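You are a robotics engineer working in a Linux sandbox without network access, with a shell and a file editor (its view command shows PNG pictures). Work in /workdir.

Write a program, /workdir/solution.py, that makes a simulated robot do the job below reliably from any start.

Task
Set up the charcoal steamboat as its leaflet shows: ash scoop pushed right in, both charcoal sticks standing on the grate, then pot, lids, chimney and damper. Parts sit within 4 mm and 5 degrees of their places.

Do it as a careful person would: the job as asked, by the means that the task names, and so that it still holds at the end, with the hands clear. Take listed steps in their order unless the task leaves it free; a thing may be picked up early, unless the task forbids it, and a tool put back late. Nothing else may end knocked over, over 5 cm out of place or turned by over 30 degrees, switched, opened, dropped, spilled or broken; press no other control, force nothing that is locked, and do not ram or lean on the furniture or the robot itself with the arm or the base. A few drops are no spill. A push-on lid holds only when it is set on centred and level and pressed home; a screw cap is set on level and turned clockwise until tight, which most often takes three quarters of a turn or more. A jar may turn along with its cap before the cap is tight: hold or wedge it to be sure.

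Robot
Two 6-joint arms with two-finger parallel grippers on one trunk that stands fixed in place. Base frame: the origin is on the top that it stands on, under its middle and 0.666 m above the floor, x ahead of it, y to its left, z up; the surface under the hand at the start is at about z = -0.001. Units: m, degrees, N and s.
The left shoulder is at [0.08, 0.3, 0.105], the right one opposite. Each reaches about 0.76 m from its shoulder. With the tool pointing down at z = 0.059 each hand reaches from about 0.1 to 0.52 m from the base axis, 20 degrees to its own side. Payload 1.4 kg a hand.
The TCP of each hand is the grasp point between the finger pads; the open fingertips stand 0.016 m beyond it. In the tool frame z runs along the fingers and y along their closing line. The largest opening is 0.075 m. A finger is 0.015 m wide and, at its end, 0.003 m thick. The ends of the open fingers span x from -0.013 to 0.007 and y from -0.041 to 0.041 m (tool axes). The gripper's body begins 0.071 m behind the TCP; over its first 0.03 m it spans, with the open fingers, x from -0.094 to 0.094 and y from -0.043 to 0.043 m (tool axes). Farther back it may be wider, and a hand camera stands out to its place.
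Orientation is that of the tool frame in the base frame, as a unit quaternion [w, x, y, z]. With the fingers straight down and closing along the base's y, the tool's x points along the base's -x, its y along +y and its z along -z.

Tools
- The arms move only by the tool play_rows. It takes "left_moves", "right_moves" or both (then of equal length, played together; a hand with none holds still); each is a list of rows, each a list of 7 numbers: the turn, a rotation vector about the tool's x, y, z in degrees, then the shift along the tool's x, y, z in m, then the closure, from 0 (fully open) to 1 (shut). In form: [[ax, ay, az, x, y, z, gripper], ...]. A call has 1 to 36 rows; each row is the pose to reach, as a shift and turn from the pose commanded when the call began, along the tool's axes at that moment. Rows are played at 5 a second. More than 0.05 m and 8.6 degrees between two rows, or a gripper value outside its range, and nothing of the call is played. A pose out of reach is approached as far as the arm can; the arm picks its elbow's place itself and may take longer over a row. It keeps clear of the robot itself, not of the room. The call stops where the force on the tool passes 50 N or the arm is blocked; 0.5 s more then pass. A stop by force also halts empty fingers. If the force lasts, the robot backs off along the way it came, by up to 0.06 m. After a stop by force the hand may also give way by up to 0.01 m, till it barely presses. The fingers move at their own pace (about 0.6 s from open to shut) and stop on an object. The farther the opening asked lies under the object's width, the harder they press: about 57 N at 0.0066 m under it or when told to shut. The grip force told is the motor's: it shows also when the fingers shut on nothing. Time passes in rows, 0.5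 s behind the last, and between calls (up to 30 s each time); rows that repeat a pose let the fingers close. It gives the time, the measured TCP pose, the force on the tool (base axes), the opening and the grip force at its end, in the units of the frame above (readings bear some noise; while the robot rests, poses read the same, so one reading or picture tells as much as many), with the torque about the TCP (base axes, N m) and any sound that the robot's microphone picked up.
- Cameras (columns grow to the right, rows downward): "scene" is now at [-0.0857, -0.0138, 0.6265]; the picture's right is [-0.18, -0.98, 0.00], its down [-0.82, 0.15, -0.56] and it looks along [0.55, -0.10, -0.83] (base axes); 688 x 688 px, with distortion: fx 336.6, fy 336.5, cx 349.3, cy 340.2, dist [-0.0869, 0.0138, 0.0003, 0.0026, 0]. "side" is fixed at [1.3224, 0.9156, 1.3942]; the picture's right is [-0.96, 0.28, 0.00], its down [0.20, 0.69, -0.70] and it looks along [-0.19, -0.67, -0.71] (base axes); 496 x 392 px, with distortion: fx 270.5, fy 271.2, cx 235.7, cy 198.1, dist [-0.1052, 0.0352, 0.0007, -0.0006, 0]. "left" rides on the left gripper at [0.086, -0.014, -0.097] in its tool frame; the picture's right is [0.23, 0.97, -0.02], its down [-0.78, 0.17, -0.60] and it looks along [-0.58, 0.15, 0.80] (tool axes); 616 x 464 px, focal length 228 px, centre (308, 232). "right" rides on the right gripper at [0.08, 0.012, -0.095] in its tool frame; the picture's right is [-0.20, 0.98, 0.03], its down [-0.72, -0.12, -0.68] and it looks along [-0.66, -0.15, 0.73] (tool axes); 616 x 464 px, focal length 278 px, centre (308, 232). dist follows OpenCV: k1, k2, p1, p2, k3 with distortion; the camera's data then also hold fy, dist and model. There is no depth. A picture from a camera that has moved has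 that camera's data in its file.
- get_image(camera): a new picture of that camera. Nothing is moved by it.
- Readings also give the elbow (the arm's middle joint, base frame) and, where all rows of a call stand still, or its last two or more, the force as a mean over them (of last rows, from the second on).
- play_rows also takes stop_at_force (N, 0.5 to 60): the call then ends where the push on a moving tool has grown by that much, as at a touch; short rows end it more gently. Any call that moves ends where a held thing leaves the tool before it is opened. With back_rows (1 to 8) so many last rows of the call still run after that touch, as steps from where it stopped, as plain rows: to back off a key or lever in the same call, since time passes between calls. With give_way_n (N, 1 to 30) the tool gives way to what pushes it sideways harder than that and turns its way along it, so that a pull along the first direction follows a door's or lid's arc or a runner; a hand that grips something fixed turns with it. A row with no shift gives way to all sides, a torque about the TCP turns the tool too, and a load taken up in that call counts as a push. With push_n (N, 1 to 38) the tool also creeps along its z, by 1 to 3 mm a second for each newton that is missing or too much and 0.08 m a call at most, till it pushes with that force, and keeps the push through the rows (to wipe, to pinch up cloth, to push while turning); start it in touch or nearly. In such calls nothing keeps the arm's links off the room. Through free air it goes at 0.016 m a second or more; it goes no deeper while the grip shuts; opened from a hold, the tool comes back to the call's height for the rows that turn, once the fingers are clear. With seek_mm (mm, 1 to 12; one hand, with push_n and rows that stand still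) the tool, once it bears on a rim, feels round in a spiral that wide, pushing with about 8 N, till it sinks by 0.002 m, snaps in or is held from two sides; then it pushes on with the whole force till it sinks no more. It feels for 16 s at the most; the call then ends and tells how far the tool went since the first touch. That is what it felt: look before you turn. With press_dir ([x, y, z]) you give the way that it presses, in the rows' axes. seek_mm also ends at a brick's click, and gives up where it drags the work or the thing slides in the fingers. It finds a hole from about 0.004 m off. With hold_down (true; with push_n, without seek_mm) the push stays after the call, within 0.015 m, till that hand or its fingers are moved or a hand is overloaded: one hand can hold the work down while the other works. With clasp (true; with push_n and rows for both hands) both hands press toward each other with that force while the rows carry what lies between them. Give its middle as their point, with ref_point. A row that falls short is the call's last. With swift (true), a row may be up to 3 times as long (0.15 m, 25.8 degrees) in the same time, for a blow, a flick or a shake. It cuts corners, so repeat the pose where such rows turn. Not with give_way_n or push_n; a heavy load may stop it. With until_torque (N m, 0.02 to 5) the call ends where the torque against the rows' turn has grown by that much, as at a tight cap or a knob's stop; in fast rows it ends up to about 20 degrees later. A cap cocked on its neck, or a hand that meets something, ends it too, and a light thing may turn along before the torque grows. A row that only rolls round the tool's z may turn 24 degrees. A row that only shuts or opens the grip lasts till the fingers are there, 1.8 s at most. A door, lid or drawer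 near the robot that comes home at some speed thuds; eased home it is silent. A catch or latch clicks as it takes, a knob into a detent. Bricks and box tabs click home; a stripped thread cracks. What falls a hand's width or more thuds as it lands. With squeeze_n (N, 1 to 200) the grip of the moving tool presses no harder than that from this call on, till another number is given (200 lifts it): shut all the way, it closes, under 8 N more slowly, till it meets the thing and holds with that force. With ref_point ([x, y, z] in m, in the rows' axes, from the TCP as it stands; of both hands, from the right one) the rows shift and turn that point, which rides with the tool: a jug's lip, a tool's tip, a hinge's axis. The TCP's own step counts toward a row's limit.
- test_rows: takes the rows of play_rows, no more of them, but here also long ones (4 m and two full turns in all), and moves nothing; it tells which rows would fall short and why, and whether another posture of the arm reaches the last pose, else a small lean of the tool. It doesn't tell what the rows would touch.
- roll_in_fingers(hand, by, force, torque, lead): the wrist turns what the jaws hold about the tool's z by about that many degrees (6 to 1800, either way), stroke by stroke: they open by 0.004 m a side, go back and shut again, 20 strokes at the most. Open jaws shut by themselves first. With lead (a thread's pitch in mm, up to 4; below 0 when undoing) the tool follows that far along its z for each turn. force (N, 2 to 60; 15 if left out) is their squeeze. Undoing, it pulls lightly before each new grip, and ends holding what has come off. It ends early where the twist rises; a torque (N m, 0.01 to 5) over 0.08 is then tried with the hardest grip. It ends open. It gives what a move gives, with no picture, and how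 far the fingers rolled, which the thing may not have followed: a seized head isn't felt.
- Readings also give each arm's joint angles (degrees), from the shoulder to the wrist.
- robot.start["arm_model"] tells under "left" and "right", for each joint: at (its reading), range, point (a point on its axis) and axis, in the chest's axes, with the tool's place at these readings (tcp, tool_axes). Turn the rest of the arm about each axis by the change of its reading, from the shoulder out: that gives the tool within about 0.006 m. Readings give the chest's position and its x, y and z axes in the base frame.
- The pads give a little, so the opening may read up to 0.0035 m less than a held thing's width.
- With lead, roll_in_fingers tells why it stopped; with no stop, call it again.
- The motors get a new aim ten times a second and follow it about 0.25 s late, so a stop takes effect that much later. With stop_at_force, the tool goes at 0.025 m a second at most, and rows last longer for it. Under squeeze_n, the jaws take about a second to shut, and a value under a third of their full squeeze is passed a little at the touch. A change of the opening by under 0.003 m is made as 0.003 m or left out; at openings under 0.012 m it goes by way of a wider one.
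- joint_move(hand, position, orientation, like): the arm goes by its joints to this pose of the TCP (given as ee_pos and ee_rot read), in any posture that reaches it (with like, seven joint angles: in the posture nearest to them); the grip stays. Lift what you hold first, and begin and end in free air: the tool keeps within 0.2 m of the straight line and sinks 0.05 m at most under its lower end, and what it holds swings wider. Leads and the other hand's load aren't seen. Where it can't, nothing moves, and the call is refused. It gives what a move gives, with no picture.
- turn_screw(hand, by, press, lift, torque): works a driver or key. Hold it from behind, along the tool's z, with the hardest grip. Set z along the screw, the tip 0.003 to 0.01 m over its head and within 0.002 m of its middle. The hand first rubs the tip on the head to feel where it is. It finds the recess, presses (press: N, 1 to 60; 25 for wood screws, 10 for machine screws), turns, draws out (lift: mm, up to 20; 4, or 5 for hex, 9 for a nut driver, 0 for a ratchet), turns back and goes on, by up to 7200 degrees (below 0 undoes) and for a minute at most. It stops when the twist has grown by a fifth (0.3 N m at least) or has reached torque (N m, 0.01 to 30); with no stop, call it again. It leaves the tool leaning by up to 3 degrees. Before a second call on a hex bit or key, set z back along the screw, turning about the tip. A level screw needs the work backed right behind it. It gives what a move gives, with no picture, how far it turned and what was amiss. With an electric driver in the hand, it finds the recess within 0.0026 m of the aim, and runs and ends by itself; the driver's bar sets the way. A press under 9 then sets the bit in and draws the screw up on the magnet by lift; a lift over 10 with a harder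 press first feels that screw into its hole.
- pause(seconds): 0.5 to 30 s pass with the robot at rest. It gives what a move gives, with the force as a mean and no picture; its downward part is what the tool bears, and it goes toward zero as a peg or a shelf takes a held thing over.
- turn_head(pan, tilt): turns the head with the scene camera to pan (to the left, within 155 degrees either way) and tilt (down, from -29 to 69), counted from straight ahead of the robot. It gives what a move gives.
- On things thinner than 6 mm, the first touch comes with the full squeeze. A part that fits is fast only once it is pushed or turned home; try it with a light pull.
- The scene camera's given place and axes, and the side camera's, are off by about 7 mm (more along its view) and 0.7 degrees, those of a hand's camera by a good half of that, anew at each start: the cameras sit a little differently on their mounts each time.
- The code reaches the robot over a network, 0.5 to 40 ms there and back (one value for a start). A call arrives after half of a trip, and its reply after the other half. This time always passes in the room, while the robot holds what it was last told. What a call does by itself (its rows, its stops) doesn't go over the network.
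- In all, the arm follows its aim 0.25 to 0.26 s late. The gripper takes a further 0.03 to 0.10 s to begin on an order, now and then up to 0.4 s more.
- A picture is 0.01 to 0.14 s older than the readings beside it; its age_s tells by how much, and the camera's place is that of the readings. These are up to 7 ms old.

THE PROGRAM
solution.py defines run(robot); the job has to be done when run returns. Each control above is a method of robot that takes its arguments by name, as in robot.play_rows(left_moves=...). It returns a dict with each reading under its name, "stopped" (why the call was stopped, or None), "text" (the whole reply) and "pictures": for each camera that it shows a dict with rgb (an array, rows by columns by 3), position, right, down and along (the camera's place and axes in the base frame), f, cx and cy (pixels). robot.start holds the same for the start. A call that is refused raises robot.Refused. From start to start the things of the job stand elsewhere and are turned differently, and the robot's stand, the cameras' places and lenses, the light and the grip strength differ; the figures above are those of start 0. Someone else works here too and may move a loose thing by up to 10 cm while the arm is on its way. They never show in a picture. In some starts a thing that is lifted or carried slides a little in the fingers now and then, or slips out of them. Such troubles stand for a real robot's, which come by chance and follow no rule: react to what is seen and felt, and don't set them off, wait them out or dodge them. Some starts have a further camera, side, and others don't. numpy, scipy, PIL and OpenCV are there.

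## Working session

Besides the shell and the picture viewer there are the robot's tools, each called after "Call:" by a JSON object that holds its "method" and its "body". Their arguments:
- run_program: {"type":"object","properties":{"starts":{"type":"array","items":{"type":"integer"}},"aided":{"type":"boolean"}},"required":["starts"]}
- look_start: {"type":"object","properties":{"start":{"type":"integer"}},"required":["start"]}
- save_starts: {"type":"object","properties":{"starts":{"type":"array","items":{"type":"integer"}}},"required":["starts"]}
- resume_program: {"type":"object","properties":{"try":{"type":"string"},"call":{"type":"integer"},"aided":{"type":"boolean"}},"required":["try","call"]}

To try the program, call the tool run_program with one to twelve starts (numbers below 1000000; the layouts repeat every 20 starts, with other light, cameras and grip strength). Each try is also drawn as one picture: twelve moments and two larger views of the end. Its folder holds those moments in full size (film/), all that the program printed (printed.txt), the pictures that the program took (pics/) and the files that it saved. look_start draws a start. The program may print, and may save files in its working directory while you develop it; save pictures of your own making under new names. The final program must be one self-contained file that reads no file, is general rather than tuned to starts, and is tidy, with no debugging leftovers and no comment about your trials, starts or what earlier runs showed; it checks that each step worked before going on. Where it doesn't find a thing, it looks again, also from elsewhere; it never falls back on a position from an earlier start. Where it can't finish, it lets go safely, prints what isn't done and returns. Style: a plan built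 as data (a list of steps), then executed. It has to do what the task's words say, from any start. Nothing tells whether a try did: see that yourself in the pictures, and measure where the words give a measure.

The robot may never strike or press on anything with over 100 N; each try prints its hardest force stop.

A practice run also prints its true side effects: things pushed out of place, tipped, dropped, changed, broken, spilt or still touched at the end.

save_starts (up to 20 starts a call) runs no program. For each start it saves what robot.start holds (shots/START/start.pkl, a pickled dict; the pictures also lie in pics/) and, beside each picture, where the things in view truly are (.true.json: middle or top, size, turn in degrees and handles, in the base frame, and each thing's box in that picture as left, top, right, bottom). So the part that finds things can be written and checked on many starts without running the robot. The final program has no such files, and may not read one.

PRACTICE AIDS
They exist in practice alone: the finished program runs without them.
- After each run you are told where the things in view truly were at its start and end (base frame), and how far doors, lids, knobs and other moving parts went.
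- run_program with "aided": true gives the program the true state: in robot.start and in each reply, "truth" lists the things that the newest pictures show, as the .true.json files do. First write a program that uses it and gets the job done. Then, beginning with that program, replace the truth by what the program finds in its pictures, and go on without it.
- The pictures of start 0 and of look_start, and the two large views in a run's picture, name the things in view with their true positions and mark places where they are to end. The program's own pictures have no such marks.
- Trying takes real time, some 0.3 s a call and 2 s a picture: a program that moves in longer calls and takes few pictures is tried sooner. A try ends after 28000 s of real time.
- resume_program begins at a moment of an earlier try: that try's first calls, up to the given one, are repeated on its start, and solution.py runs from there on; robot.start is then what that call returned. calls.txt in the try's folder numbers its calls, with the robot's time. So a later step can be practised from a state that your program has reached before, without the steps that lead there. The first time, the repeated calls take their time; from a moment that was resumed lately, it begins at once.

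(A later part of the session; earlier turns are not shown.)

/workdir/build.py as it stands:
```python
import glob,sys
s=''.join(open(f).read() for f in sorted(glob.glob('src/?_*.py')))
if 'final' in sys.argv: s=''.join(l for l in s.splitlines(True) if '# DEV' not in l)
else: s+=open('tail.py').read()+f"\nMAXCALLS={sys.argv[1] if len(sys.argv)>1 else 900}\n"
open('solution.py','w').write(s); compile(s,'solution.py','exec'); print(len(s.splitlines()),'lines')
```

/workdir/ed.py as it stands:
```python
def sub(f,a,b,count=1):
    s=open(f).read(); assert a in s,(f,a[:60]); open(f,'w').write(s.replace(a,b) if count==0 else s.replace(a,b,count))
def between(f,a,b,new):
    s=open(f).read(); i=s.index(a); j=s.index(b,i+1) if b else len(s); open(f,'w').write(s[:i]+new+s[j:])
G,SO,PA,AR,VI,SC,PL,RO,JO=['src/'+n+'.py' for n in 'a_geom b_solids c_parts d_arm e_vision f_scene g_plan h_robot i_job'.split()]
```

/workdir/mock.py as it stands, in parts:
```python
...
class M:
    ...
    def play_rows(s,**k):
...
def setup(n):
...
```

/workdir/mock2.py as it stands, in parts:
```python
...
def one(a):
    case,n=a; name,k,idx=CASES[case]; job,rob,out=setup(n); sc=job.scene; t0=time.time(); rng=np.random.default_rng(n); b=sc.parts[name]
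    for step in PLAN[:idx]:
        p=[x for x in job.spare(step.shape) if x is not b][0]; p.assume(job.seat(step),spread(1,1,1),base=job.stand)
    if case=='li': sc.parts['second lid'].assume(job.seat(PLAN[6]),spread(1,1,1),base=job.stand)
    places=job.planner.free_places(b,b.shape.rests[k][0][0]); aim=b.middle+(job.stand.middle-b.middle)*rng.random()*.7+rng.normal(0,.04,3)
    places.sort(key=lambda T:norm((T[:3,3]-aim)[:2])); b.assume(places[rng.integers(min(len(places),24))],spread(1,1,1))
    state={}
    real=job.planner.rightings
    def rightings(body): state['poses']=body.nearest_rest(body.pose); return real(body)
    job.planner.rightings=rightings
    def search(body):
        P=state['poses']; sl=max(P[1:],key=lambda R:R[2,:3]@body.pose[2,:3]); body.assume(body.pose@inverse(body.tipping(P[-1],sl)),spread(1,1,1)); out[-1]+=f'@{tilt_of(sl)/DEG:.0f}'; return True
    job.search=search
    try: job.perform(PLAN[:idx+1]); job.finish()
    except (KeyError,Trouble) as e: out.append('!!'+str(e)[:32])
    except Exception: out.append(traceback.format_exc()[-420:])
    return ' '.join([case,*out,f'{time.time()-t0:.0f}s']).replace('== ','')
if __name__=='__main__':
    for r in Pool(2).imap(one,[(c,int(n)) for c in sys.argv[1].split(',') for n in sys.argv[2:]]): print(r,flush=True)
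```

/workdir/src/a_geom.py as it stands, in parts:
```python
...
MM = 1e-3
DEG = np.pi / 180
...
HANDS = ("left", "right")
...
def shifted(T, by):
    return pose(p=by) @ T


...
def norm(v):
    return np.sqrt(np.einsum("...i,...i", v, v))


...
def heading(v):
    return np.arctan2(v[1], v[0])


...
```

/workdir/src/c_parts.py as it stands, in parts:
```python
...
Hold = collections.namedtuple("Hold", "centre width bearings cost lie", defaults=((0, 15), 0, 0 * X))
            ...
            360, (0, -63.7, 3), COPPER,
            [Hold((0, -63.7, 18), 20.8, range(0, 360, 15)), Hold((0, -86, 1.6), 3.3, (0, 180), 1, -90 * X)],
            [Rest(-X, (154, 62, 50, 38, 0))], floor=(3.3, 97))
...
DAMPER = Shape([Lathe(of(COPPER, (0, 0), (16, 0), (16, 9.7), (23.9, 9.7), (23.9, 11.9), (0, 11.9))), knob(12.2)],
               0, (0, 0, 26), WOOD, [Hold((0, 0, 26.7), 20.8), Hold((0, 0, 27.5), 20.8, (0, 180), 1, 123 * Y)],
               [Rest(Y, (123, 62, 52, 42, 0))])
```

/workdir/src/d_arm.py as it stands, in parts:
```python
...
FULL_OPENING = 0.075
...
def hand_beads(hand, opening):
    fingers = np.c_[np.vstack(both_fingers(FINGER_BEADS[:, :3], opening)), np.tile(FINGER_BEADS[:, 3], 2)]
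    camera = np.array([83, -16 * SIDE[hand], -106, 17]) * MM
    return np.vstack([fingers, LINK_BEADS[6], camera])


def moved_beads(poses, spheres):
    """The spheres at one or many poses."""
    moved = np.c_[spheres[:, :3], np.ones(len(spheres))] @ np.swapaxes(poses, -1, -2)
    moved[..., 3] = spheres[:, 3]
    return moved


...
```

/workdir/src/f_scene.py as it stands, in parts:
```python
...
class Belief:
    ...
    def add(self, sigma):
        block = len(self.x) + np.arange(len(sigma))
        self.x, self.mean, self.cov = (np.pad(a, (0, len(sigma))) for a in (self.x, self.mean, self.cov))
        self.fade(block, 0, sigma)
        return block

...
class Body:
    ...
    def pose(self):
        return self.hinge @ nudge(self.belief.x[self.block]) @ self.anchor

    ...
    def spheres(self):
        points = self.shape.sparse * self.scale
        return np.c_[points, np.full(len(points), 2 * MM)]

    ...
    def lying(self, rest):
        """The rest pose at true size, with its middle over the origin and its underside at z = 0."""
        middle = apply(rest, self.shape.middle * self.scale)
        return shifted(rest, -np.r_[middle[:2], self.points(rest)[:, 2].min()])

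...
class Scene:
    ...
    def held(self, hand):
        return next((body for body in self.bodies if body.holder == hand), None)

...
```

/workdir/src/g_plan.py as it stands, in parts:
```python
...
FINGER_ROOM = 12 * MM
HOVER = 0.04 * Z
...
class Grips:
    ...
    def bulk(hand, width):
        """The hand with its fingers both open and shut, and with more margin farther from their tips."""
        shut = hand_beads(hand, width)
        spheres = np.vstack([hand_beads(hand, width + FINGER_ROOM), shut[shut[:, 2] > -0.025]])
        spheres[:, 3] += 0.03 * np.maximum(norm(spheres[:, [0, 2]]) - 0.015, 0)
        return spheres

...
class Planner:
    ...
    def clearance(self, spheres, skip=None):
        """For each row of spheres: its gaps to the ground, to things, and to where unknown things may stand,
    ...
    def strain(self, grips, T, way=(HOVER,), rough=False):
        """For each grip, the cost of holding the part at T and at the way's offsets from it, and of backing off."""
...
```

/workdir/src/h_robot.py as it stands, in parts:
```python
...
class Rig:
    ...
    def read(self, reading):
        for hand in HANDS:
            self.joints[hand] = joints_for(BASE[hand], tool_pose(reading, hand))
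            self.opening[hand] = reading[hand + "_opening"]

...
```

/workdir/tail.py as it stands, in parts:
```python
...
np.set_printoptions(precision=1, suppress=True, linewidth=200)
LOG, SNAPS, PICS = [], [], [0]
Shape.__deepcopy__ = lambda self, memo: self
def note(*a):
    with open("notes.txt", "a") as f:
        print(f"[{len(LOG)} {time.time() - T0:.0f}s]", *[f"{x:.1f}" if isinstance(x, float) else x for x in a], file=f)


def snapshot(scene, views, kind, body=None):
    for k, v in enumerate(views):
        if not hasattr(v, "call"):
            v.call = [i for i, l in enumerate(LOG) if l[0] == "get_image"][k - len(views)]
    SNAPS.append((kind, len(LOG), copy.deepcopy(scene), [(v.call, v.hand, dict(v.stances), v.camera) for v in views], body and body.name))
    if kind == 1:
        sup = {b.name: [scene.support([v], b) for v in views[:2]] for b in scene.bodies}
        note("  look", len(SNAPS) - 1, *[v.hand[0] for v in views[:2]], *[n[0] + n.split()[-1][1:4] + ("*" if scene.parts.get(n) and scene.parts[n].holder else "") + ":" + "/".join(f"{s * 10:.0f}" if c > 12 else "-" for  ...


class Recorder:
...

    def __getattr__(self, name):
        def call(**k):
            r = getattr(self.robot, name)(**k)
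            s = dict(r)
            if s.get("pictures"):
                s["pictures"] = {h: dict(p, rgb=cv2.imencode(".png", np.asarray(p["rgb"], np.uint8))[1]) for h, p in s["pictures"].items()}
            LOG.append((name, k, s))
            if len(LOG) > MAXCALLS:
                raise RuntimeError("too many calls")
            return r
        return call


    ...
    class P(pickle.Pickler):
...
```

```bash
cd /workdir && cat > t21.py <<'E'
from mock import *
job,rob,out=setup(24); sc=job.scene
for name,k in (('damper',1),('first lid',1),('chimney',1)):
    b=sc.parts[name]; g=job.planner.grips(b); P=b.shape.rests[k][0]
    low=[(g.spheres@np.r_[b.lying(R)[2,:3],-1]).min(1)+b.lying(R)[2,3] for R in P]
    T=b.lying(P[0])@g.poses
    print(name,len(g.poses))
    for i in np.flatnonzero((g.hands=='left')&(low[0]>-.006)&(T[:,2,2]<.1)&(np.max(low[1:],0)>-.02)&((np.abs(T[:,2,1])<.1)|(name=='first lid'))): print('  tilt %.0f side %.0f cost %.1f'%(np.arctan2(*-T[i,2,[0,2]])/DEG,np.arcsin(T[i,2,1])/DEG,g.costs[i]),(np.array(low)[:,i]/MM).round())
E
python t21.py
```

```text
damper 840
  tilt -30 side 0 cost 1.4 [  1.  17.  17.  15. -85.]
  tilt -25 side 0 cost 1.3 [  1.  17.  17.   2. -94.]
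  tilt -20 side 0 cost 1.2 [   1.   17.   13.  -10. -102.]
  tilt -10 side 0 cost 1.1 [   2.   13.  -11.  -34. -117.]
first lid 728
  tilt -30 side -64 cost 1.4 [ -3.  54.  40.  20. -54.]
  tilt -30 side 64 cost 1.4 [ -3.  54.  40.  20. -54.]
  tilt -25 side -64 cost 1.3 [  1.  56.  46.  26. -54.]
  tilt -25 side 64 cost 1.3 [  1.  56.  46.  26. -54.]
  tilt -20 side -64 cost 1.2 [  5.  56.  47.  32. -54.]
  tilt -20 side 64 cost 1.2 [  5.  56.  47.  32. -54.]
  tilt -10 side -64 cost 1.1 [ 13.  57.  47.  35. -54.]
  tilt -10 side 64 cost 1.1 [ 13.  57.  47.  35. -54.]
  tilt -0 side -64 cost 1.0 [ 20.  57.  48.  36. -54.]
  tilt -0 side 64 cost 1.0 [ 20.  57.  48.  36. -54.]
  tilt 10 side -64 cost 1.0 [ 21.  57.  47.  35. -54.]
  tilt 10 side 64 cost 1.0 [ 21.  57.  47.  35. -54.]
  tilt 20 side -64 cost 1.1 [ 19.  56.  47.  35. -54.]
  tilt 20 side 64 cost 1.1 [ 19.  56.  47.  35. -54.]
  tilt 30 side -64 cost 1.2 [ 16.  56.  46.  35. -54.]
  tilt 30 side 64 cost 1.2 [ 16.  56.  46.  35. -54.]
  tilt 40 side -64 cost 1.4 [ 13.  55.  46.  35. -54.]
  tilt 40 side 64 cost 1.4 [ 13.  55.  46.  35. -54.]
  tilt 45 side -64 cost 1.5 [ 11.  55.  46.  29. -54.]
  tilt 45 side 64 cost 1.5 [ 10.  55.  46.  35. -54.]
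  tilt 50 side -64 cost 1.6 [  8.  49.  36.  21. -54.]
  tilt 50 side 64 cost 1.6 [  4.  55.  46.  35. -54.]
  tilt 60 side -64 cost 1.9 [  3.  27.  17.   6. -54.]
  tilt 65 side -64 cost 2.1 [  0.  16.   8.  -2. -54.]
  tilt 70 side -64 cost 2.3 [ -3.   6.  -1.  -9. -54.]
chimney 1680
  tilt -35 side 0 cost 0.9 [ 8. 54. 51. 23.]
  tilt -30 side 0 cost 1.1 [11. 54. 39. 11.]
  tilt -25 side 0 cost 1.3 [12. 53. 26. -1.]
  tilt -30 side 0 cost 1.4 [11. 54. 39. 11.]
  tilt -25 side 0 cost 1.3 [12. 53. 26. -1.]
  tilt -20 side 0 cost 1.2 [ 12.  40.  14. -13.]
  tilt -10 side 0 cost 1.1 [ 13.  16.  -9. -35.]
  tilt -0 side 0 cost 1.0 [ 13.  -8. -31. -55.]
  tilt 10 side 0 cost 1.0 [ 13.  -4. -22. -39.]
  tilt 20 side 0 cost 1.1 [ 12.  13.  -6. -25.]
  tilt 30 side 0 cost 1.2 [11. 32. 12. -9.]
  tilt 40 side 0 cost 1.4 [11. 51. 31.  9.]
  tilt 45 side 0 cost 1.5 [11. 54. 40. 18.]
  tilt 50 side 0 cost 1.6 [10. 54. 50. 27.]
```

```bash
cd /workdir && python - <<'E'
from ed import *
sub('mock2.py',"    state={}\n","    state={}; out.append(f'd{norm((b.middle-job.stand.middle)[:2])/MM:.0f} pick{job.planner.strain(job.planner.grips(b),b.pose).min():.0f}')\n")
sub('mock2.py',"*rng.random()*.7","*rng.random()*(.2 if case=='da' else .7)")
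E
timeout 570 python mock2.py da,li 21 22 24 28 29 30
```

```text
da 21 d172 pickinf da:l-30/inf !!"the damper can't be taken where 28s
da 22 d128 pick0 da:r56/7v5@42 da:r40/1v0 44s
da 24 d153 pickinf da:l-30/inf !!"the damper can't be taken where 31s
da 28 d161 pickinf da:l-30/inf !!"the damper can't be taken where 23s
da 29 d158 pickinf da:l-30/inf !!"the damper can't be taken where 26s
da 30 d168 pickinf da:l-30/inf !!"the damper can't be taken where 22s
li 21 d193 pickinf li:l-30/inf !!"the first lid can't be taken wh 17s
li 22 d225 pickinf li:l-30/inf !!"the first lid can't be taken wh 21s
li 24 d200 pickinf li:l-30/inf !!"the first lid can't be taken wh 23s
li 28 d119 pickinf li:l-30/inf !!"the first lid can't be taken wh 15s
li 29 d259 pick5 li:r-10/15v11@62 li:r30/0v1 19s
li 30 d270 pick3 li:r-10/13v12@38 li:r30/0v1 19s
```

```bash
cd /workdir && cat > e1.py <<'E'
from ed import *
sub(PA,'''Hold((0, -86, 1.6), 3.3, (0, 180), 1, -90 * X)],''','''Hold((0, -86, 1.6), 3.3, (0, 180), 1, -90 * X),
             Hold((0, -67.3, 1.6), 59.9, (0, 180), 3, -180 * X)],''')
sub(PA,'''[Hold((0, 0, 26.7), 20.8), Hold((0, 0, 27.5), 20.8, (0, 180), 1, 123 * Y)],''','''
               [Hold((0, 0, 26.7), 20.8), Hold((0, 0, 27.5), 20.8, (0, 180), 2, 123 * Y),
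                Hold((0, 0, 10.8), 47.8, (0, 180), 3, 123 * Y)],''')
sub(PA,"WOOD, \n","WOOD,\n")
sub(PL,"hand_beads(hand, width + FINGER_ROOM)","hand_beads(hand, min(width + FINGER_ROOM, FULL_OPENING))")
sub('tail.py','''            r = getattr(self.robot, name)(**k)
''','''            r = self.dropping(k) if name == "play_rows" and DROPS else None
            r = r or getattr(self.robot, name)(**k)
''')
sub('tail.py','''    def __getattr__(self, name):''','''    def dropping(self, k):
        for h in HANDS:
            rows, b = k.get(h + "_moves"), SNAPS and SNAPS[-1][2].held(h)
            if rows and b and rows[-1][6] == 1 and len(rows) > 14 and "stop_at_force" not in k and b.name not in DROPPED and b.name.split()[-1] in DROPS:
                DROPPED.add(b.name)
                rng = np.random.default_rng([len(LOG), int(abs(self.start["left_ee_pos"][0]) * 1e5)])
                n = rng.integers(5, len(rows) + 1)
                wide = max(0, 1 - ([l for l in LOG if l[0] == "play_rows"][-1][2][h + "_opening"] + 0.012) / 0.075)
                self.robot.play_rows(**{h + "_moves": rows[:n - 3] + [r[:6] + [wide] for r in rows[n - 3:n]]})
                r = self.robot.play_rows(**{h + "_moves": [[0] * 6 + [1]] * 3})
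                note("DROP", b.name, n, len(rows), np.array(r[h + "_ee_pos"]) / MM)
                return dict(r, stopped="left the tool", text=r["text"] + " left the tool")

    def __getattr__(self, name):''')
sub('tail.py',"LOG, SNAPS, PICS = [], [], [0]","LOG, SNAPS, PICS, DROPPED = [], [], [0], set()")
sub('build.py','''else 900}\\n"''','''else 900}\\nDROPS={sys.argv[2:]}\\n"''')
E
python e1.py; timeout 570 python mock2.py da,li 21 22 24 28 29 30
```

```text
da 21 d172 pickinf da:l-30/inf !!"the damper can't be taken where 32s
da 22 d128 pick0 da:r56/8v5@42 da:r40/1v0 59s
da 24 d153 pick2 da:r40/16v1 da:l-73/6v1 65s
da 28 d161 pickinf da:l-30/inf !!"the damper can't be taken where 30s
da 29 d158 pickinf da:l-30/inf !!"the damper can't be taken where 34s
da 30 d168 pickinf da:l-30/inf !!"the damper can't be taken where 30s
li 21 d193 pick2 li:r40/24v5 li:r20/13v4@38 li:r30/0v1 57s
li 22 d225 pick3 li:r-10/29v2 li:l60/17v2@50 li:l30/1v3 68s
li 24 d200 pick2 li:r10/25v3 li:l30/14v7@38 li:r20/1v8 62s
li 28 d119 pickinf li:l-30/inf !!"the first lid can't be taken wh 16s
li 29 d259 pick3 li:r-10/15v11@62 li:r30/0v1 24s
li 30 d270 pick3 li:r-10/13v12@38 li:r30/0v1 23s
```

```bash
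cd /workdir && python - <<'E'
s=open('mock2.py').read()
i=s.index("    real=job.planner.rightings"); j=s.index("if __name__")
open('t21.py','w').write(s[:i]+'''    pl=job.planner; g=pl.grips(b); rough=pl.strain(g,b.pose,rough=True); o=f'{out} {b.middle/MM} stand {job.stand.middle/MM} axis {heading(b.pose[:3,2])/DEG:.0f} n {np.isfinite(rough).sum()}'
    for k in np.flatnonzero(np.isfinite(rough))[::3]:
        T=b.pose@g.poses[k]; sp=moved_beads(np.array([b.pose,shifted(b.pose,HOVER)]),g.spheres[k]); c=np.array(pl.clearance(sp,b)).min(1)/MM
        o+=f' {g.hands[k][0]}{np.arctan2(*-T[2,[0,2]])/DEG:.0f}:{c[1]:.0f}'
    return o
'''+s[j:])
E
python t21.py da 21 28 29 30
```

```text
['== 21', 'd172 pickinf'] [472.3  -54.89  17.27] stand [312.49   8.89  37.73] axis 150 n 20 l30:-18 l50:-26 r-20:-36 r-25:-35 r-6:-14 r20:-15 r45:-21
['== 28', 'd161 pickinf'] [505.08  39.65  17.4 ] stand [346.05  66.13  38.65] axis -150 n 17 l-30:-36 l-10:-28 l-20:-33 l30:-16 l50:-28 r45:-20
['== 29', 'd158 pickinf'] [469.69 -50.79  18.12] stand [ 321.45 -104.02   39.77] axis 120 n 18 l24:-31 l45:-12 r-29:-37 r-16:-14 r-4:-34 r14:-23
['== 30', 'd168 pickinf'] [ 507.06 -103.72   17.11] stand [342.17 -71.25  37.87] axis 180 n 8 l45:-21 r20:-16 r45:-21
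```

```bash
cd /workdir && python - <<'E'
from ed import *
sub(PA,"3, 123 * Y)],","3, 123 * Y), Hold((-5.5, 0, 17.6), 35.2, (90, 270), 2, 90 * Y)],")
E
timeout 570 python mock2.py da 21 28 29 30; python build.py 1200 scoop grate stick pot lid chimney damper
```

```text
da 21 d172 pickinf da:l-30/inf !!"the damper can't be taken where 45s
da 28 d161 pickinf da:l-30/inf !!"the damper can't be taken where 40s
da 29 d158 pickinf da:l-30/inf !!"the damper can't be taken where 46s
da 30 d168 pickinf da:l-30/inf !!"the damper can't be taken where 39s
2032 lines
```

```bash
cd /workdir && sed -i 's/\[::3\]:/:\n        if not .03<g.widths[k]<.042: continue/; s/{c\[1\]:.0f}/{c[0]:.0f},{c[1]:.0f}/' t21.py && python t21.py da 21 28 29 30
```

```text
['== 21', 'd172 pickinf'] [472.3  -54.89  17.27] stand [312.49   8.89  37.73] axis 150 n 72 l-0:1,-27 l0:1,-30 l-25:-0,-21 l5:0,-27 l-25:-0,-16 l5:0,-30 l-20:-0,-24 l10:-0,-30 l-20:-0,-16 l10:-0,-25 l-10:1,-36 l20:-1,-31 l-10:1,-17 l20:-1,-31 l-0:1,-26 l0:1,-29 l10:1,-31 l-20:-1,-23 l10:1,-25 l-20:-1,-17 l20:-0,-32 l-10:-0,-37 l20:-0,-32 l-10:-0,-17 l30:-0,-30 l-0:1,-27 l30:-0,-31 l0:1,-28 l40:-1,-18 l10:-0,-30 l10:-0,-26 l45:-1,-17 l15:-0,-31 l15:-0,-28 l50:-1,-17 l20:-1,-31 l20:-1,-31 r0:1,-30 r5:0,-30 r10:-0,-25 r20:-1,-31 r0:1,-29 r10:1,-25 r20:-0,-32 r30:-0,-31 r0:1,-28 r40:-1,-33 r10:-0,-26 r45:-1,-36 r15:-0,-28 r50:-1,-27 r20:-1,-31
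['== 28', 'd161 pickinf'] [505.08  39.65  17.4 ] stand [346.05  66.13  38.65] axis -150 n 67 l5:0,-18 l10:-0,-19 l20:-1,-29 l10:0,-20 l20:-0,-30 l30:-1,-31 l40:-1,-34 l10:-0,-19 l45:-1,-36 l15:-1,-25 l50:-1,-33 l20:-1,-31 r-0:1,-16 r0:1,-33 r-25:-0,-11 r5:0,-15 r-25:-0,-36 r5:0,-34 r-20:-0,-17 r10:-0,-18 r-20:-0,-33 r10:-0,-31 r-10:0,-20 r20:-1,-29 r-10:0,-37 r20:-1,-21 r-0:1,-17 r0:1,-31 r10:0,-16 r-20:-1,-16 r10:0,-34 r-20:-1,-34 r20:-0,-30 r-10:-0,-20 r20:-0,-24 r-10:-0,-36 r30:-1,-31 r-0:1,-15 r30:-1,-17 r0:1,-30 r40:-1,-34 r10:-0,-17 r40:-1,-15 r10:-0,-36 r15:-1,-25 r45:-1,-17 r15:-1,-30 r20:-1,-31 r50:-1,-14 r20:-1,-25
['== 29', 'd158 pickinf'] [469.69 -50.79  18.12] stand [ 321.45 -104.02   39.77] axis 120 n 75 l-0:1,-21 l0:1,-12 l-25:0,-35 l5:1,-17 l-25:0,-29 l5:1,-16 l-20:1,-36 l10:0,-17 l-20:1,-22 l10:0,-16 l-10:1,-36 l-10:1,-19 l20:-0,-19 l-0:2,-23 l0:2,-12 l30:-1,-20 l10:1,-17 l-20:-0,-35 l10:1,-14 l-20:-0,-25 l40:-1,-37 l-10:1,-37 l20:1,-20 l-10:0,-19 l50:-1,-32 l-0:1,-26 l30:0,-20 l0:1,-11 l10:0,-17 l40:-0,-37 l10:0,-15 l15:0,-16 l45:-0,-36 l15:0,-19 l50:-0,-31 l20:-0,-20 l-0:-1,-28 l30:-1,-20 l0:-1,-9 l5:-1,-19 l35:-1,-25 l5:-1,-14 l40:-1,-37 r20:-0,-20 r30:-1,-21 r40:-1,-37 r20:1,-20 r50:-1,-32 r30:0,-18 r40:-0,-37 r45:-0,-36 r15:0,-17 r50:-0,-31 r20:-0,-20 r30:-1,-17 r35:-1,-25 r40:-1,-37
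['== 30', 'd168 pickinf'] [ 507.06 -103.72   17.11] stand [342.17 -71.25  37.87] axis 180 n 43 l20:-1,-32 l20:-0,-32 l30:-1,-33 l40:-1,-31 l45:-1,-36 l15:-0,-29 l50:-1,-34 l20:-1,-31 r0:1,-28 r-25:-0,-16 r-25:-0,-24 r5:0,-31 r-20:-0,-17 r-20:-0,-28 r10:-0,-32 r-10:0,-17 r-10:0,-34 r20:-1,-32 r-0:1,-28 r0:1,-28 r-20:-1,-17 r10:0,-33 r-20:-1,-27 r-10:-0,-17 r20:-0,-33 r-10:-0,-35 r-0:1,-26 r30:-1,-30 r0:1,-28 r40:-1,-17 r10:-0,-33 r45:-1,-18 r15:-0,-33 r50:-1,-16 r20:-1,-32
```

```bash
cd /workdir && python - <<'E'
from ed import *
sub(PA,", Hold((-5.5, 0, 17.6), 35.2, (90, 270), 2, 90 * Y)],","],")
sub('tail.py',"def snapshot(","def print(*a, **k):\n    import builtins\n    if not str(a[0]).startswith(\"Trying\"):\n        builtins.print(*a, **k)\n\n\ndef snapshot(")
E
python build.py 1000 scoop grate stick pot lid chimney damper
```

```text
2038 lines
```

Call:
{"method": "run_program", "body": {"starts": [29,20,21,22,25,26], "aided": true}}

```text
start 29: the program ran to its end; ended at 2309 s after 875 calls; force stops 0; side effects: boat grate was dropped, not set down; picture: runs/017_start29/film.png
truly, at the start (base frame, m): ash scoop middle [0.293, -0.25, 0.025], turned 103.0 degrees; fire grate middle [0.251, 0.067, 0.035], turned 174.0 degrees; charcoal stick middle [0.185, 0.195, 0.033], turned -8.0 degrees; charcoal stick middle [0.129, 0.241, 0.013], turned -99.0 degrees; steamboat pot middle [0.425, 0.124, 0.069], turned -106.0 degrees; half lid middle [0.51, -0.396, 0.025], turned 112.0 degrees; half lid middle [0.348, -0.363, 0.025], turned -95.0 degrees; chimney middle [0.488, -0.163, 0.049], turned 115.0 degrees; damper middle [0.524, -0.06, 0.029], turned 1.0 degrees; staff t-shirt middle [0.266, 0.445, 0.044], its own corners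 (two of the hem, then the upper outer ends) [[0.17, 0.425, 0.004], [0.276, 0.465, 0.001], [0.198, 0.302, 0.011], [0.188, 0.499, 0.001]], the middle of its top edge [0.385, 0.423, 0.004], 12% lying open; steamboat stand middle [0.325, -0.106, 0.05], turned -84.0 degrees; steamboat board middle [0.378, -0.1, 0.005], turned -84.0 degrees; steamboat leaflet middle [0.661, -0.07, 0.132], turned -84.0 degrees; light soy bottle middle [0.695, -0.485, 0.135], turned -138.0 degrees; food tin middle [0.415, -0.655, 0.059], turned 42.0 degrees; oyster sauce bottle middle [0.174, -0.632, 0.134], turned -153.0 degrees
truly, at the end (base frame, m): ash scoop middle [0.283, -0.11, 0.037], turned -84.0 degrees; fire grate middle [0.197, -0.019, 0.028], turned 29.0 degrees; charcoal stick middle [0.185, 0.195, 0.033], turned -8.0 degrees; charcoal stick middle [0.129, 0.241, 0.013], turned -99.0 degrees; steamboat pot middle [0.425, 0.124, 0.069], turned -106.0 degrees; half lid middle [0.51, -0.396, 0.025], turned 112.0 degrees; half lid middle [0.348, -0.363, 0.025], turned -95.0 degrees; chimney middle [0.489, -0.163, 0.049], turned 115.0 degrees; damper middle [0.524, -0.06, 0.029], turned 1.0 degrees; staff t-shirt middle [0.266, 0.445, 0.044], its own corners (two of the hem, then the upper outer ends) [[0.17, 0.425, 0.004], [0.276, 0.465, 0.001], [0.198, 0.302, 0.011], [0.188, 0.499, 0.001]], the middle of its top edge [0.385, 0.423, 0.004], 12% lying open; oyster sauce bottle middle [0.174, -0.632, 0.134], turned -153.0 degrees; steamboat stand middle [0.325, -0.106, 0.05], turned -84.0 degrees; steamboat board middle [0.378, -0.1, 0.005], turned -84.0 degrees; food tin middle [0.415, -0.655, 0.059], turned 42.0 degrees; folded staff t-shirt middle [0.065, 0.693, 0.029], turned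 -83.0 degrees; folded staff t-shirt middle [0.06, 0.686, 0.009], turned -85.0 degrees
Stopping, as all attempts failed.
Not done: the grate in the stand; one charcoal stick on the grate; the other charcoal stick on the grate; the pot on the stand; one half lid on the pot; the other half lid on the pot; the chimney on the pot; the damper in the chimney.
2874 s real, 589 s cpu

start 20: the program ran to its end; ended at 1383 s after 618 calls; force stops 0; side effects: none; picture: runs/017_start20/film.png
truly, at the start (base frame, m): ash scoop middle [0.269, -0.216, 0.022], turned 79.0 degrees; fire grate middle [0.273, 0.08, 0.03], turned -53.0 degrees; charcoal stick middle [0.209, 0.199, 0.029], turned -32.0 degrees; charcoal stick middle [0.223, 0.254, 0.029], turned 128.0 degrees; steamboat pot middle [0.429, 0.127, 0.058], turned 64.0 degrees; half lid middle [0.423, -0.338, 0.021], turned 150.0 degrees; half lid middle [0.264, -0.363, 0.021], turned -88.0 degrees; chimney middle [0.484, -0.158, 0.042], turned 32.0 degrees; damper middle [0.471, -0.089, 0.025], turned 153.0 degrees; staff t-shirt middle [0.323, 0.432, 0.04], its own corners (two of the hem, then the upper outer ends) [[0.231, 0.425, 0.003], [0.333, 0.45, 0.001], [0.242, 0.309, 0.01], [0.257, 0.491, 0.0]], the middle of its top edge [0.428, 0.397, 0.004], 12% lying open; food tin middle [0.561, 0.398, 0.055], turned -12.0 degrees; steamboat board middle [0.358, -0.08, 0.005], turned -91.0 degrees; steamboat stand middle [0.307, -0.079, 0.042], turned -91.0 degrees; steamboat leaflet middle [0.627, -0.106, 0.113], turned -92.0 degrees; vacuum flask middle [0.064, -0.526, 0.126], turned 125.0 degrees
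truly, at the end (base frame, m): ash scoop middle [0.269, -0.078, 0.032], turned -92.0 degrees; charcoal stick middle [0.309, -0.06, 0.072], turned -31.0 degrees; charcoal stick middle [0.307, -0.097, 0.072], turned 149.0 degrees; steamboat pot middle [0.307, -0.08, 0.115], turned 89.0 degrees; half lid middle [0.308, -0.033, 0.132], turned 179.0 degrees; half lid middle [0.306, -0.126, 0.132], turned -1.0 degrees; chimney middle [0.308, -0.079, 0.177], turned -1.0 degrees; damper middle [0.308, -0.078, 0.217], turned 67.0 degrees; staff t-shirt middle [0.323, 0.432, 0.04], its own corners (two of the hem, then the upper outer ends) [[0.231, 0.425, 0.003], [0.333, 0.45, 0.001], [0.242, 0.309, 0.01], [0.257, 0.491, 0.0]], the middle of its top edge [0.428, 0.397, 0.004], 12% lying open; vacuum flask middle [0.064, -0.526, 0.126], turned 125.0 degrees; food tin middle [0.561, 0.398, 0.055], turned -12.0 degrees; steamboat stand middle [0.307, -0.079, 0.042], turned -91.0 degrees; steamboat board middle [0.358, -0.08, 0.005], turned -91.0 degrees; folded staff t-shirt middle [0.204, 0.695, 0.026], turned -93.0 degrees; folded staff t-shirt middle [0.198, 0.69, 0.008], turned -95.0 degrees
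The steamboat is set up.
2040 s real, 406 s cpu

start 21: the program ran to its end; ended at 728 s after 295 calls; force stops 0; side effects: none; picture: runs/017_start21/film.png
truly, at the start (base frame, m): ash scoop middle [0.291, -0.119, 0.021], turned 103.0 degrees; fire grate middle [0.232, 0.189, 0.03], turned 110.0 degrees; charcoal stick middle [0.23, 0.264, 0.029], turned -22.0 degrees; charcoal stick middle [0.218, 0.316, 0.029], turned 147.0 degrees; steamboat pot middle [0.408, 0.241, 0.063], turned -37.0 degrees; half lid middle [0.493, -0.329, 0.02], turned 25.0 degrees; half lid middle [0.325, -0.26, 0.02], turned 94.0 degrees; chimney middle [0.486, -0.205, 0.044], turned -95.0 degrees; damper middle [0.46, 0.022, 0.025], turned -178.0 degrees; staff t-shirt middle [0.275, 0.554, 0.04], its own corners (two of the hem, then the upper outer ends) [[0.179, 0.54, -0.002], [0.284, 0.574, -0.004], [0.202, 0.417, 0.007], [0.2, 0.611, -0.005]], the middle of its top edge [0.39, 0.529, -0.001], 12% lying open; steamboat stand middle [0.308, 0.01, 0.044], turned -86.0 degrees; steamboat board middle [0.363, 0.014, 0.001], turned -86.0 degrees; steamboat leaflet middle [0.645, 0.024, 0.127], turned -87.0 degrees
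truly, at the end (base frame, m): ash scoop middle [0.102, 0.034, 0.008], turned -107.0 degrees; fire grate middle [0.232, 0.189, 0.03], turned 110.0 degrees; charcoal stick middle [0.231, 0.264, 0.029], turned -22.0 degrees; charcoal stick middle [0.218, 0.316, 0.029], turned 147.0 degrees; steamboat pot middle [0.409, 0.241, 0.063], turned -37.0 degrees; half lid middle [0.493, -0.329, 0.02], turned 25.0 degrees; half lid middle [0.325, -0.26, 0.02], turned 94.0 degrees; chimney middle [0.487, -0.205, 0.044], turned -95.0 degrees; damper middle [0.461, 0.022, 0.025], turned -178.0 degrees; staff t-shirt middle [0.275, 0.554, 0.04], its own corners (two of the hem, then the upper outer ends) [[0.179, 0.54, -0.002], [0.284, 0.574, -0.004], [0.202, 0.417, 0.007], [0.2, 0.611, -0.005]], the middle of its top edge [0.39, 0.529, -0.001], 12% lying open; steamboat stand middle [0.309, 0.01, 0.044], turned -86.0 degrees; steamboat board middle [0.363, 0.014, 0.001], turned -86.0 degrees
Stopping, as all attempts failed.
Not done: the ash scoop pushed into the stand; the grate in the stand; one charcoal stick on the grate; the other charcoal stick on the grate; the pot on the stand; one half lid on the pot; the other half lid on the pot; the chimney on the pot; the damper in the chimney.
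1109 s real, 182 s cpu

start 22: the program ran to its end; ended at 1862 s after 706 calls; force stops 0; side effects: boat pot was dropped, not set down; picture: runs/017_start22/film.png
truly, at the start (base frame, m): ash scoop middle [0.239, -0.136, 0.023], turned -132.0 degrees; fire grate middle [0.27, 0.118, 0.032], turned -5.0 degrees; charcoal stick middle [0.25, 0.219, 0.03], turned 161.0 degrees; charcoal stick middle [0.278, 0.278, 0.03], turned 99.0 degrees; steamboat pot middle [0.414, 0.183, 0.062], turned 57.0 degrees; half lid middle [0.382, -0.252, 0.022], turned 97.0 degrees; half lid middle [0.268, -0.3, 0.022], turned 79.0 degrees; chimney middle [0.424, -0.109, 0.044], turned 127.0 degrees; damper middle [0.442, -0.016, 0.026], turned 76.0 degrees; oyster sauce bottle middle [0.561, 0.386, 0.124], turned -150.0 degrees; staff t-shirt middle [0.344, 0.465, 0.038], its own corners (two of the hem, then the upper outer ends) [[0.256, 0.467, 0.002], [0.355, 0.481, 0.0], [0.256, 0.355, 0.01], [0.286, 0.527, -0.001]], the middle of its top edge [0.442, 0.423, 0.003], 12% lying open; steamboat board middle [0.333, -0.03, 0.004], turned -97.0 degrees; steamboat leaflet middle [0.584, -0.059, 0.125], turned -97.0 degrees; steamboat stand middle [0.284, -0.024, 0.045], turned -97.0 degrees
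truly, at the end (base frame, m): ash scoop middle [0.244, -0.02, 0.034], turned -99.0 degrees; fire grate middle [0.283, -0.024, 0.074], turned 83.0 degrees; charcoal stick middle [0.282, -0.045, 0.077], turned -98.0 degrees; charcoal stick middle [0.259, -0.006, 0.077], turned -163.0 degrees; steamboat pot middle [0.334, 0.126, 0.069], turned 74.0 degrees; half lid middle [0.382, -0.252, 0.022], turned 97.0 degrees; half lid middle [0.268, -0.3, 0.022], turned 79.0 degrees; chimney middle [0.424, -0.109, 0.044], turned 127.0 degrees; damper middle [0.442, -0.016, 0.026], turned 76.0 degrees; staff t-shirt middle [0.344, 0.465, 0.038], its own corners (two of the hem, then the upper outer ends) [[0.256, 0.467, 0.002], [0.355, 0.481, 0.0], [0.256, 0.355, 0.01], [0.286, 0.527, -0.001]], the middle of its top edge [0.442, 0.423, 0.003], 12% lying open; oyster sauce bottle middle [0.561, 0.386, 0.124], turned -150.0 degrees; steamboat stand middle [0.284, -0.025, 0.045], turned -97.0 degrees; steamboat board middle [0.333, -0.03, 0.004], turned -97.0 degrees; folded staff t-shirt middle [0.218, 0.72, 0.026], turned -95.0 degrees; folded staff t-shirt middle [0.212, 0.715, 0.008], turned -98.0 degrees
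Stopping, as all attempts failed.
Not done: the other charcoal stick on the grate; the pot on the stand; one half lid on the pot; the other half lid on the pot; the chimney on the pot; the damper in the chimney.
2431 s real, 558 s cpu

start 25: the program ran to its end; ended at 2406 s after 1000 calls; force stops 0; side effects: boat pot was dropped, not set down; boat lid1 was dropped, not set down; boat chimney was dropped, not set down; picture: runs/017_start25/film.png
truly, at the start (base frame, m): ash scoop middle [0.335, -0.103, 0.022], turned 87.0 degrees; fire grate middle [0.289, 0.21, 0.033], turned 22.0 degrees; charcoal stick middle [0.264, 0.353, 0.031], turned 60.0 degrees; charcoal stick middle [0.152, 0.387, 0.018], turned -5.0 degrees; steamboat pot middle [0.447, 0.284, 0.069], turned 91.0 degrees; half lid middle [0.48, -0.227, 0.021], turned -78.0 degrees; half lid middle [0.353, -0.259, 0.021], turned 140.0 degrees; chimney middle [0.519, -0.04, 0.048], turned -5.0 degrees; damper middle [0.485, 0.05, 0.026], turned 61.0 degrees; steamboat stand middle [0.338, 0.029, 0.049], turned -87.0 degrees; steamboat board middle [0.393, 0.032, 0.0], turned -87.0 degrees; staff t-shirt middle [0.306, 0.602, 0.042], its own corners (two of the hem, then the upper outer ends) [[0.205, 0.588, -0.003], [0.316, 0.623, -0.005], [0.228, 0.459, 0.006], [0.228, 0.663, -0.006]], the middle of its top edge [0.427, 0.574, -0.002], 12% lying open; steamboat leaflet middle [0.687, 0.048, 0.148], turned -87.0 degrees
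truly, at the end (base frame, m): ash scoop middle [0.297, 0.025, 0.035], turned -87.0 degrees; charcoal stick middle [0.34, 0.005, 0.089], turned -86.0 degrees; charcoal stick middle [0.34, 0.048, 0.089], turned 156.0 degrees; steamboat pot middle [0.336, 0.03, 0.145], turned 94.0 degrees; half lid middle [0.339, -0.021, 0.168], turned 3.0 degrees; half lid middle [0.331, 0.082, 0.168], turned -175.0 degrees; chimney middle [0.336, 0.029, 0.228], turned -122.0 degrees; damper middle [0.595, 0.281, 0.013], turned -72.0 degrees; staff t-shirt middle [0.306, 0.602, 0.042], its own corners (two of the hem, then the upper outer ends) [[0.205, 0.588, -0.003], [0.316, 0.623, -0.005], [0.228, 0.459, 0.006], [0.228, 0.663, -0.006]], the middle of its top edge [0.427, 0.574, -0.002], 12% lying open; steamboat stand middle [0.338, 0.029, 0.049], turned -87.0 degrees; steamboat board middle [0.393, 0.032, 0.0], turned -87.0 degrees
Stopping, as all attempts failed.
Not done: the damper in the chimney.
3168 s real, 648 s cpu

start 26: the program ran to its end; ended at 372 s after 166 calls; force stops 0; side effects: none; picture: runs/017_start26/film.png
truly, at the start (base frame, m): ash scoop middle [0.256, -0.171, 0.024], turned 95.0 degrees; fire grate middle [0.215, 0.11, 0.034], turned -115.0 degrees; charcoal stick middle [0.119, 0.194, 0.011], turned 95.0 degrees; charcoal stick middle [0.173, 0.236, 0.032], turned -175.0 degrees; steamboat pot middle [0.375, 0.171, 0.066], turned -97.0 degrees; half lid middle [0.424, -0.269, 0.024], turned 101.0 degrees; half lid middle [0.303, -0.285, 0.024], turned -83.0 degrees; chimney middle [0.419, -0.132, 0.048], turned 173.0 degrees; damper middle [0.43, -0.033, 0.028], turned -132.0 degrees; staff t-shirt middle [0.233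, 0.448, 0.04], its own corners (two of the hem, then the upper outer ends) [[0.146, 0.432, 0.003], [0.24, 0.466, 0.0], [0.169, 0.321, 0.011], [0.164, 0.498, 0.0]], the middle of its top edge [0.338, 0.427, 0.003], 12% lying open; light soy bottle middle [0.547, -0.497, 0.12], turned 101.0 degrees; steamboat board middle [0.323, -0.042, 0.005], turned -85.0 degrees; steamboat stand middle [0.276, -0.047, 0.048], turned -85.0 degrees; steamboat leaflet middle [0.577, -0.02, 0.124], turned -85.0 degrees
truly, at the end (base frame, m): ash scoop middle [0.237, -0.049, 0.036], turned -85.0 degrees; fire grate middle [0.276, -0.045, 0.08], turned -85.0 degrees; charcoal stick middle [0.134, 0.1, 0.011], turned -109.0 degrees; charcoal stick middle [0.088, 0.037, 0.011], turned -23.0 degrees; steamboat pot middle [0.375, 0.171, 0.066], turned -97.0 degrees; half lid middle [0.424, -0.269, 0.024], turned 101.0 degrees; half lid middle [0.303, -0.285, 0.024], turned -83.0 degrees; chimney middle [0.419, -0.132, 0.048], turned 173.0 degrees; damper middle [0.43, -0.033, 0.028], turned -132.0 degrees; staff t-shirt middle [0.233, 0.448, 0.04], its own corners (two of the hem, then the upper outer ends) [[0.146, 0.432, 0.003], [0.24, 0.466, 0.0], [0.169, 0.321, 0.011], [0.164, 0.498, 0.0]], the middle of its top edge [0.338, 0.427, 0.003], 12% lying open; light soy bottle middle [0.547, -0.497, 0.12], turned 101.0 degrees; steamboat stand middle [0.276, -0.047, 0.048], turned -85.0 degrees; steamboat board middle [0.323, -0.042, 0.005], turned -85.0 degrees; folded staff t-shirt middle [0.067, 0.681, 0.028], turned -84.0 degrees; folded staff t-shirt middle [0.063, 0.675, 0.009], turned -87.0 degrees
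Stopping, as all attempts failed.
Not done: one charcoal stick on the grate; the other charcoal stick on the grate; the pot on the stand; one half lid on the pot; the other half lid on the pot; the chimney on the pot; the damper in the chimney.
912 s real, 399 s cpu
```

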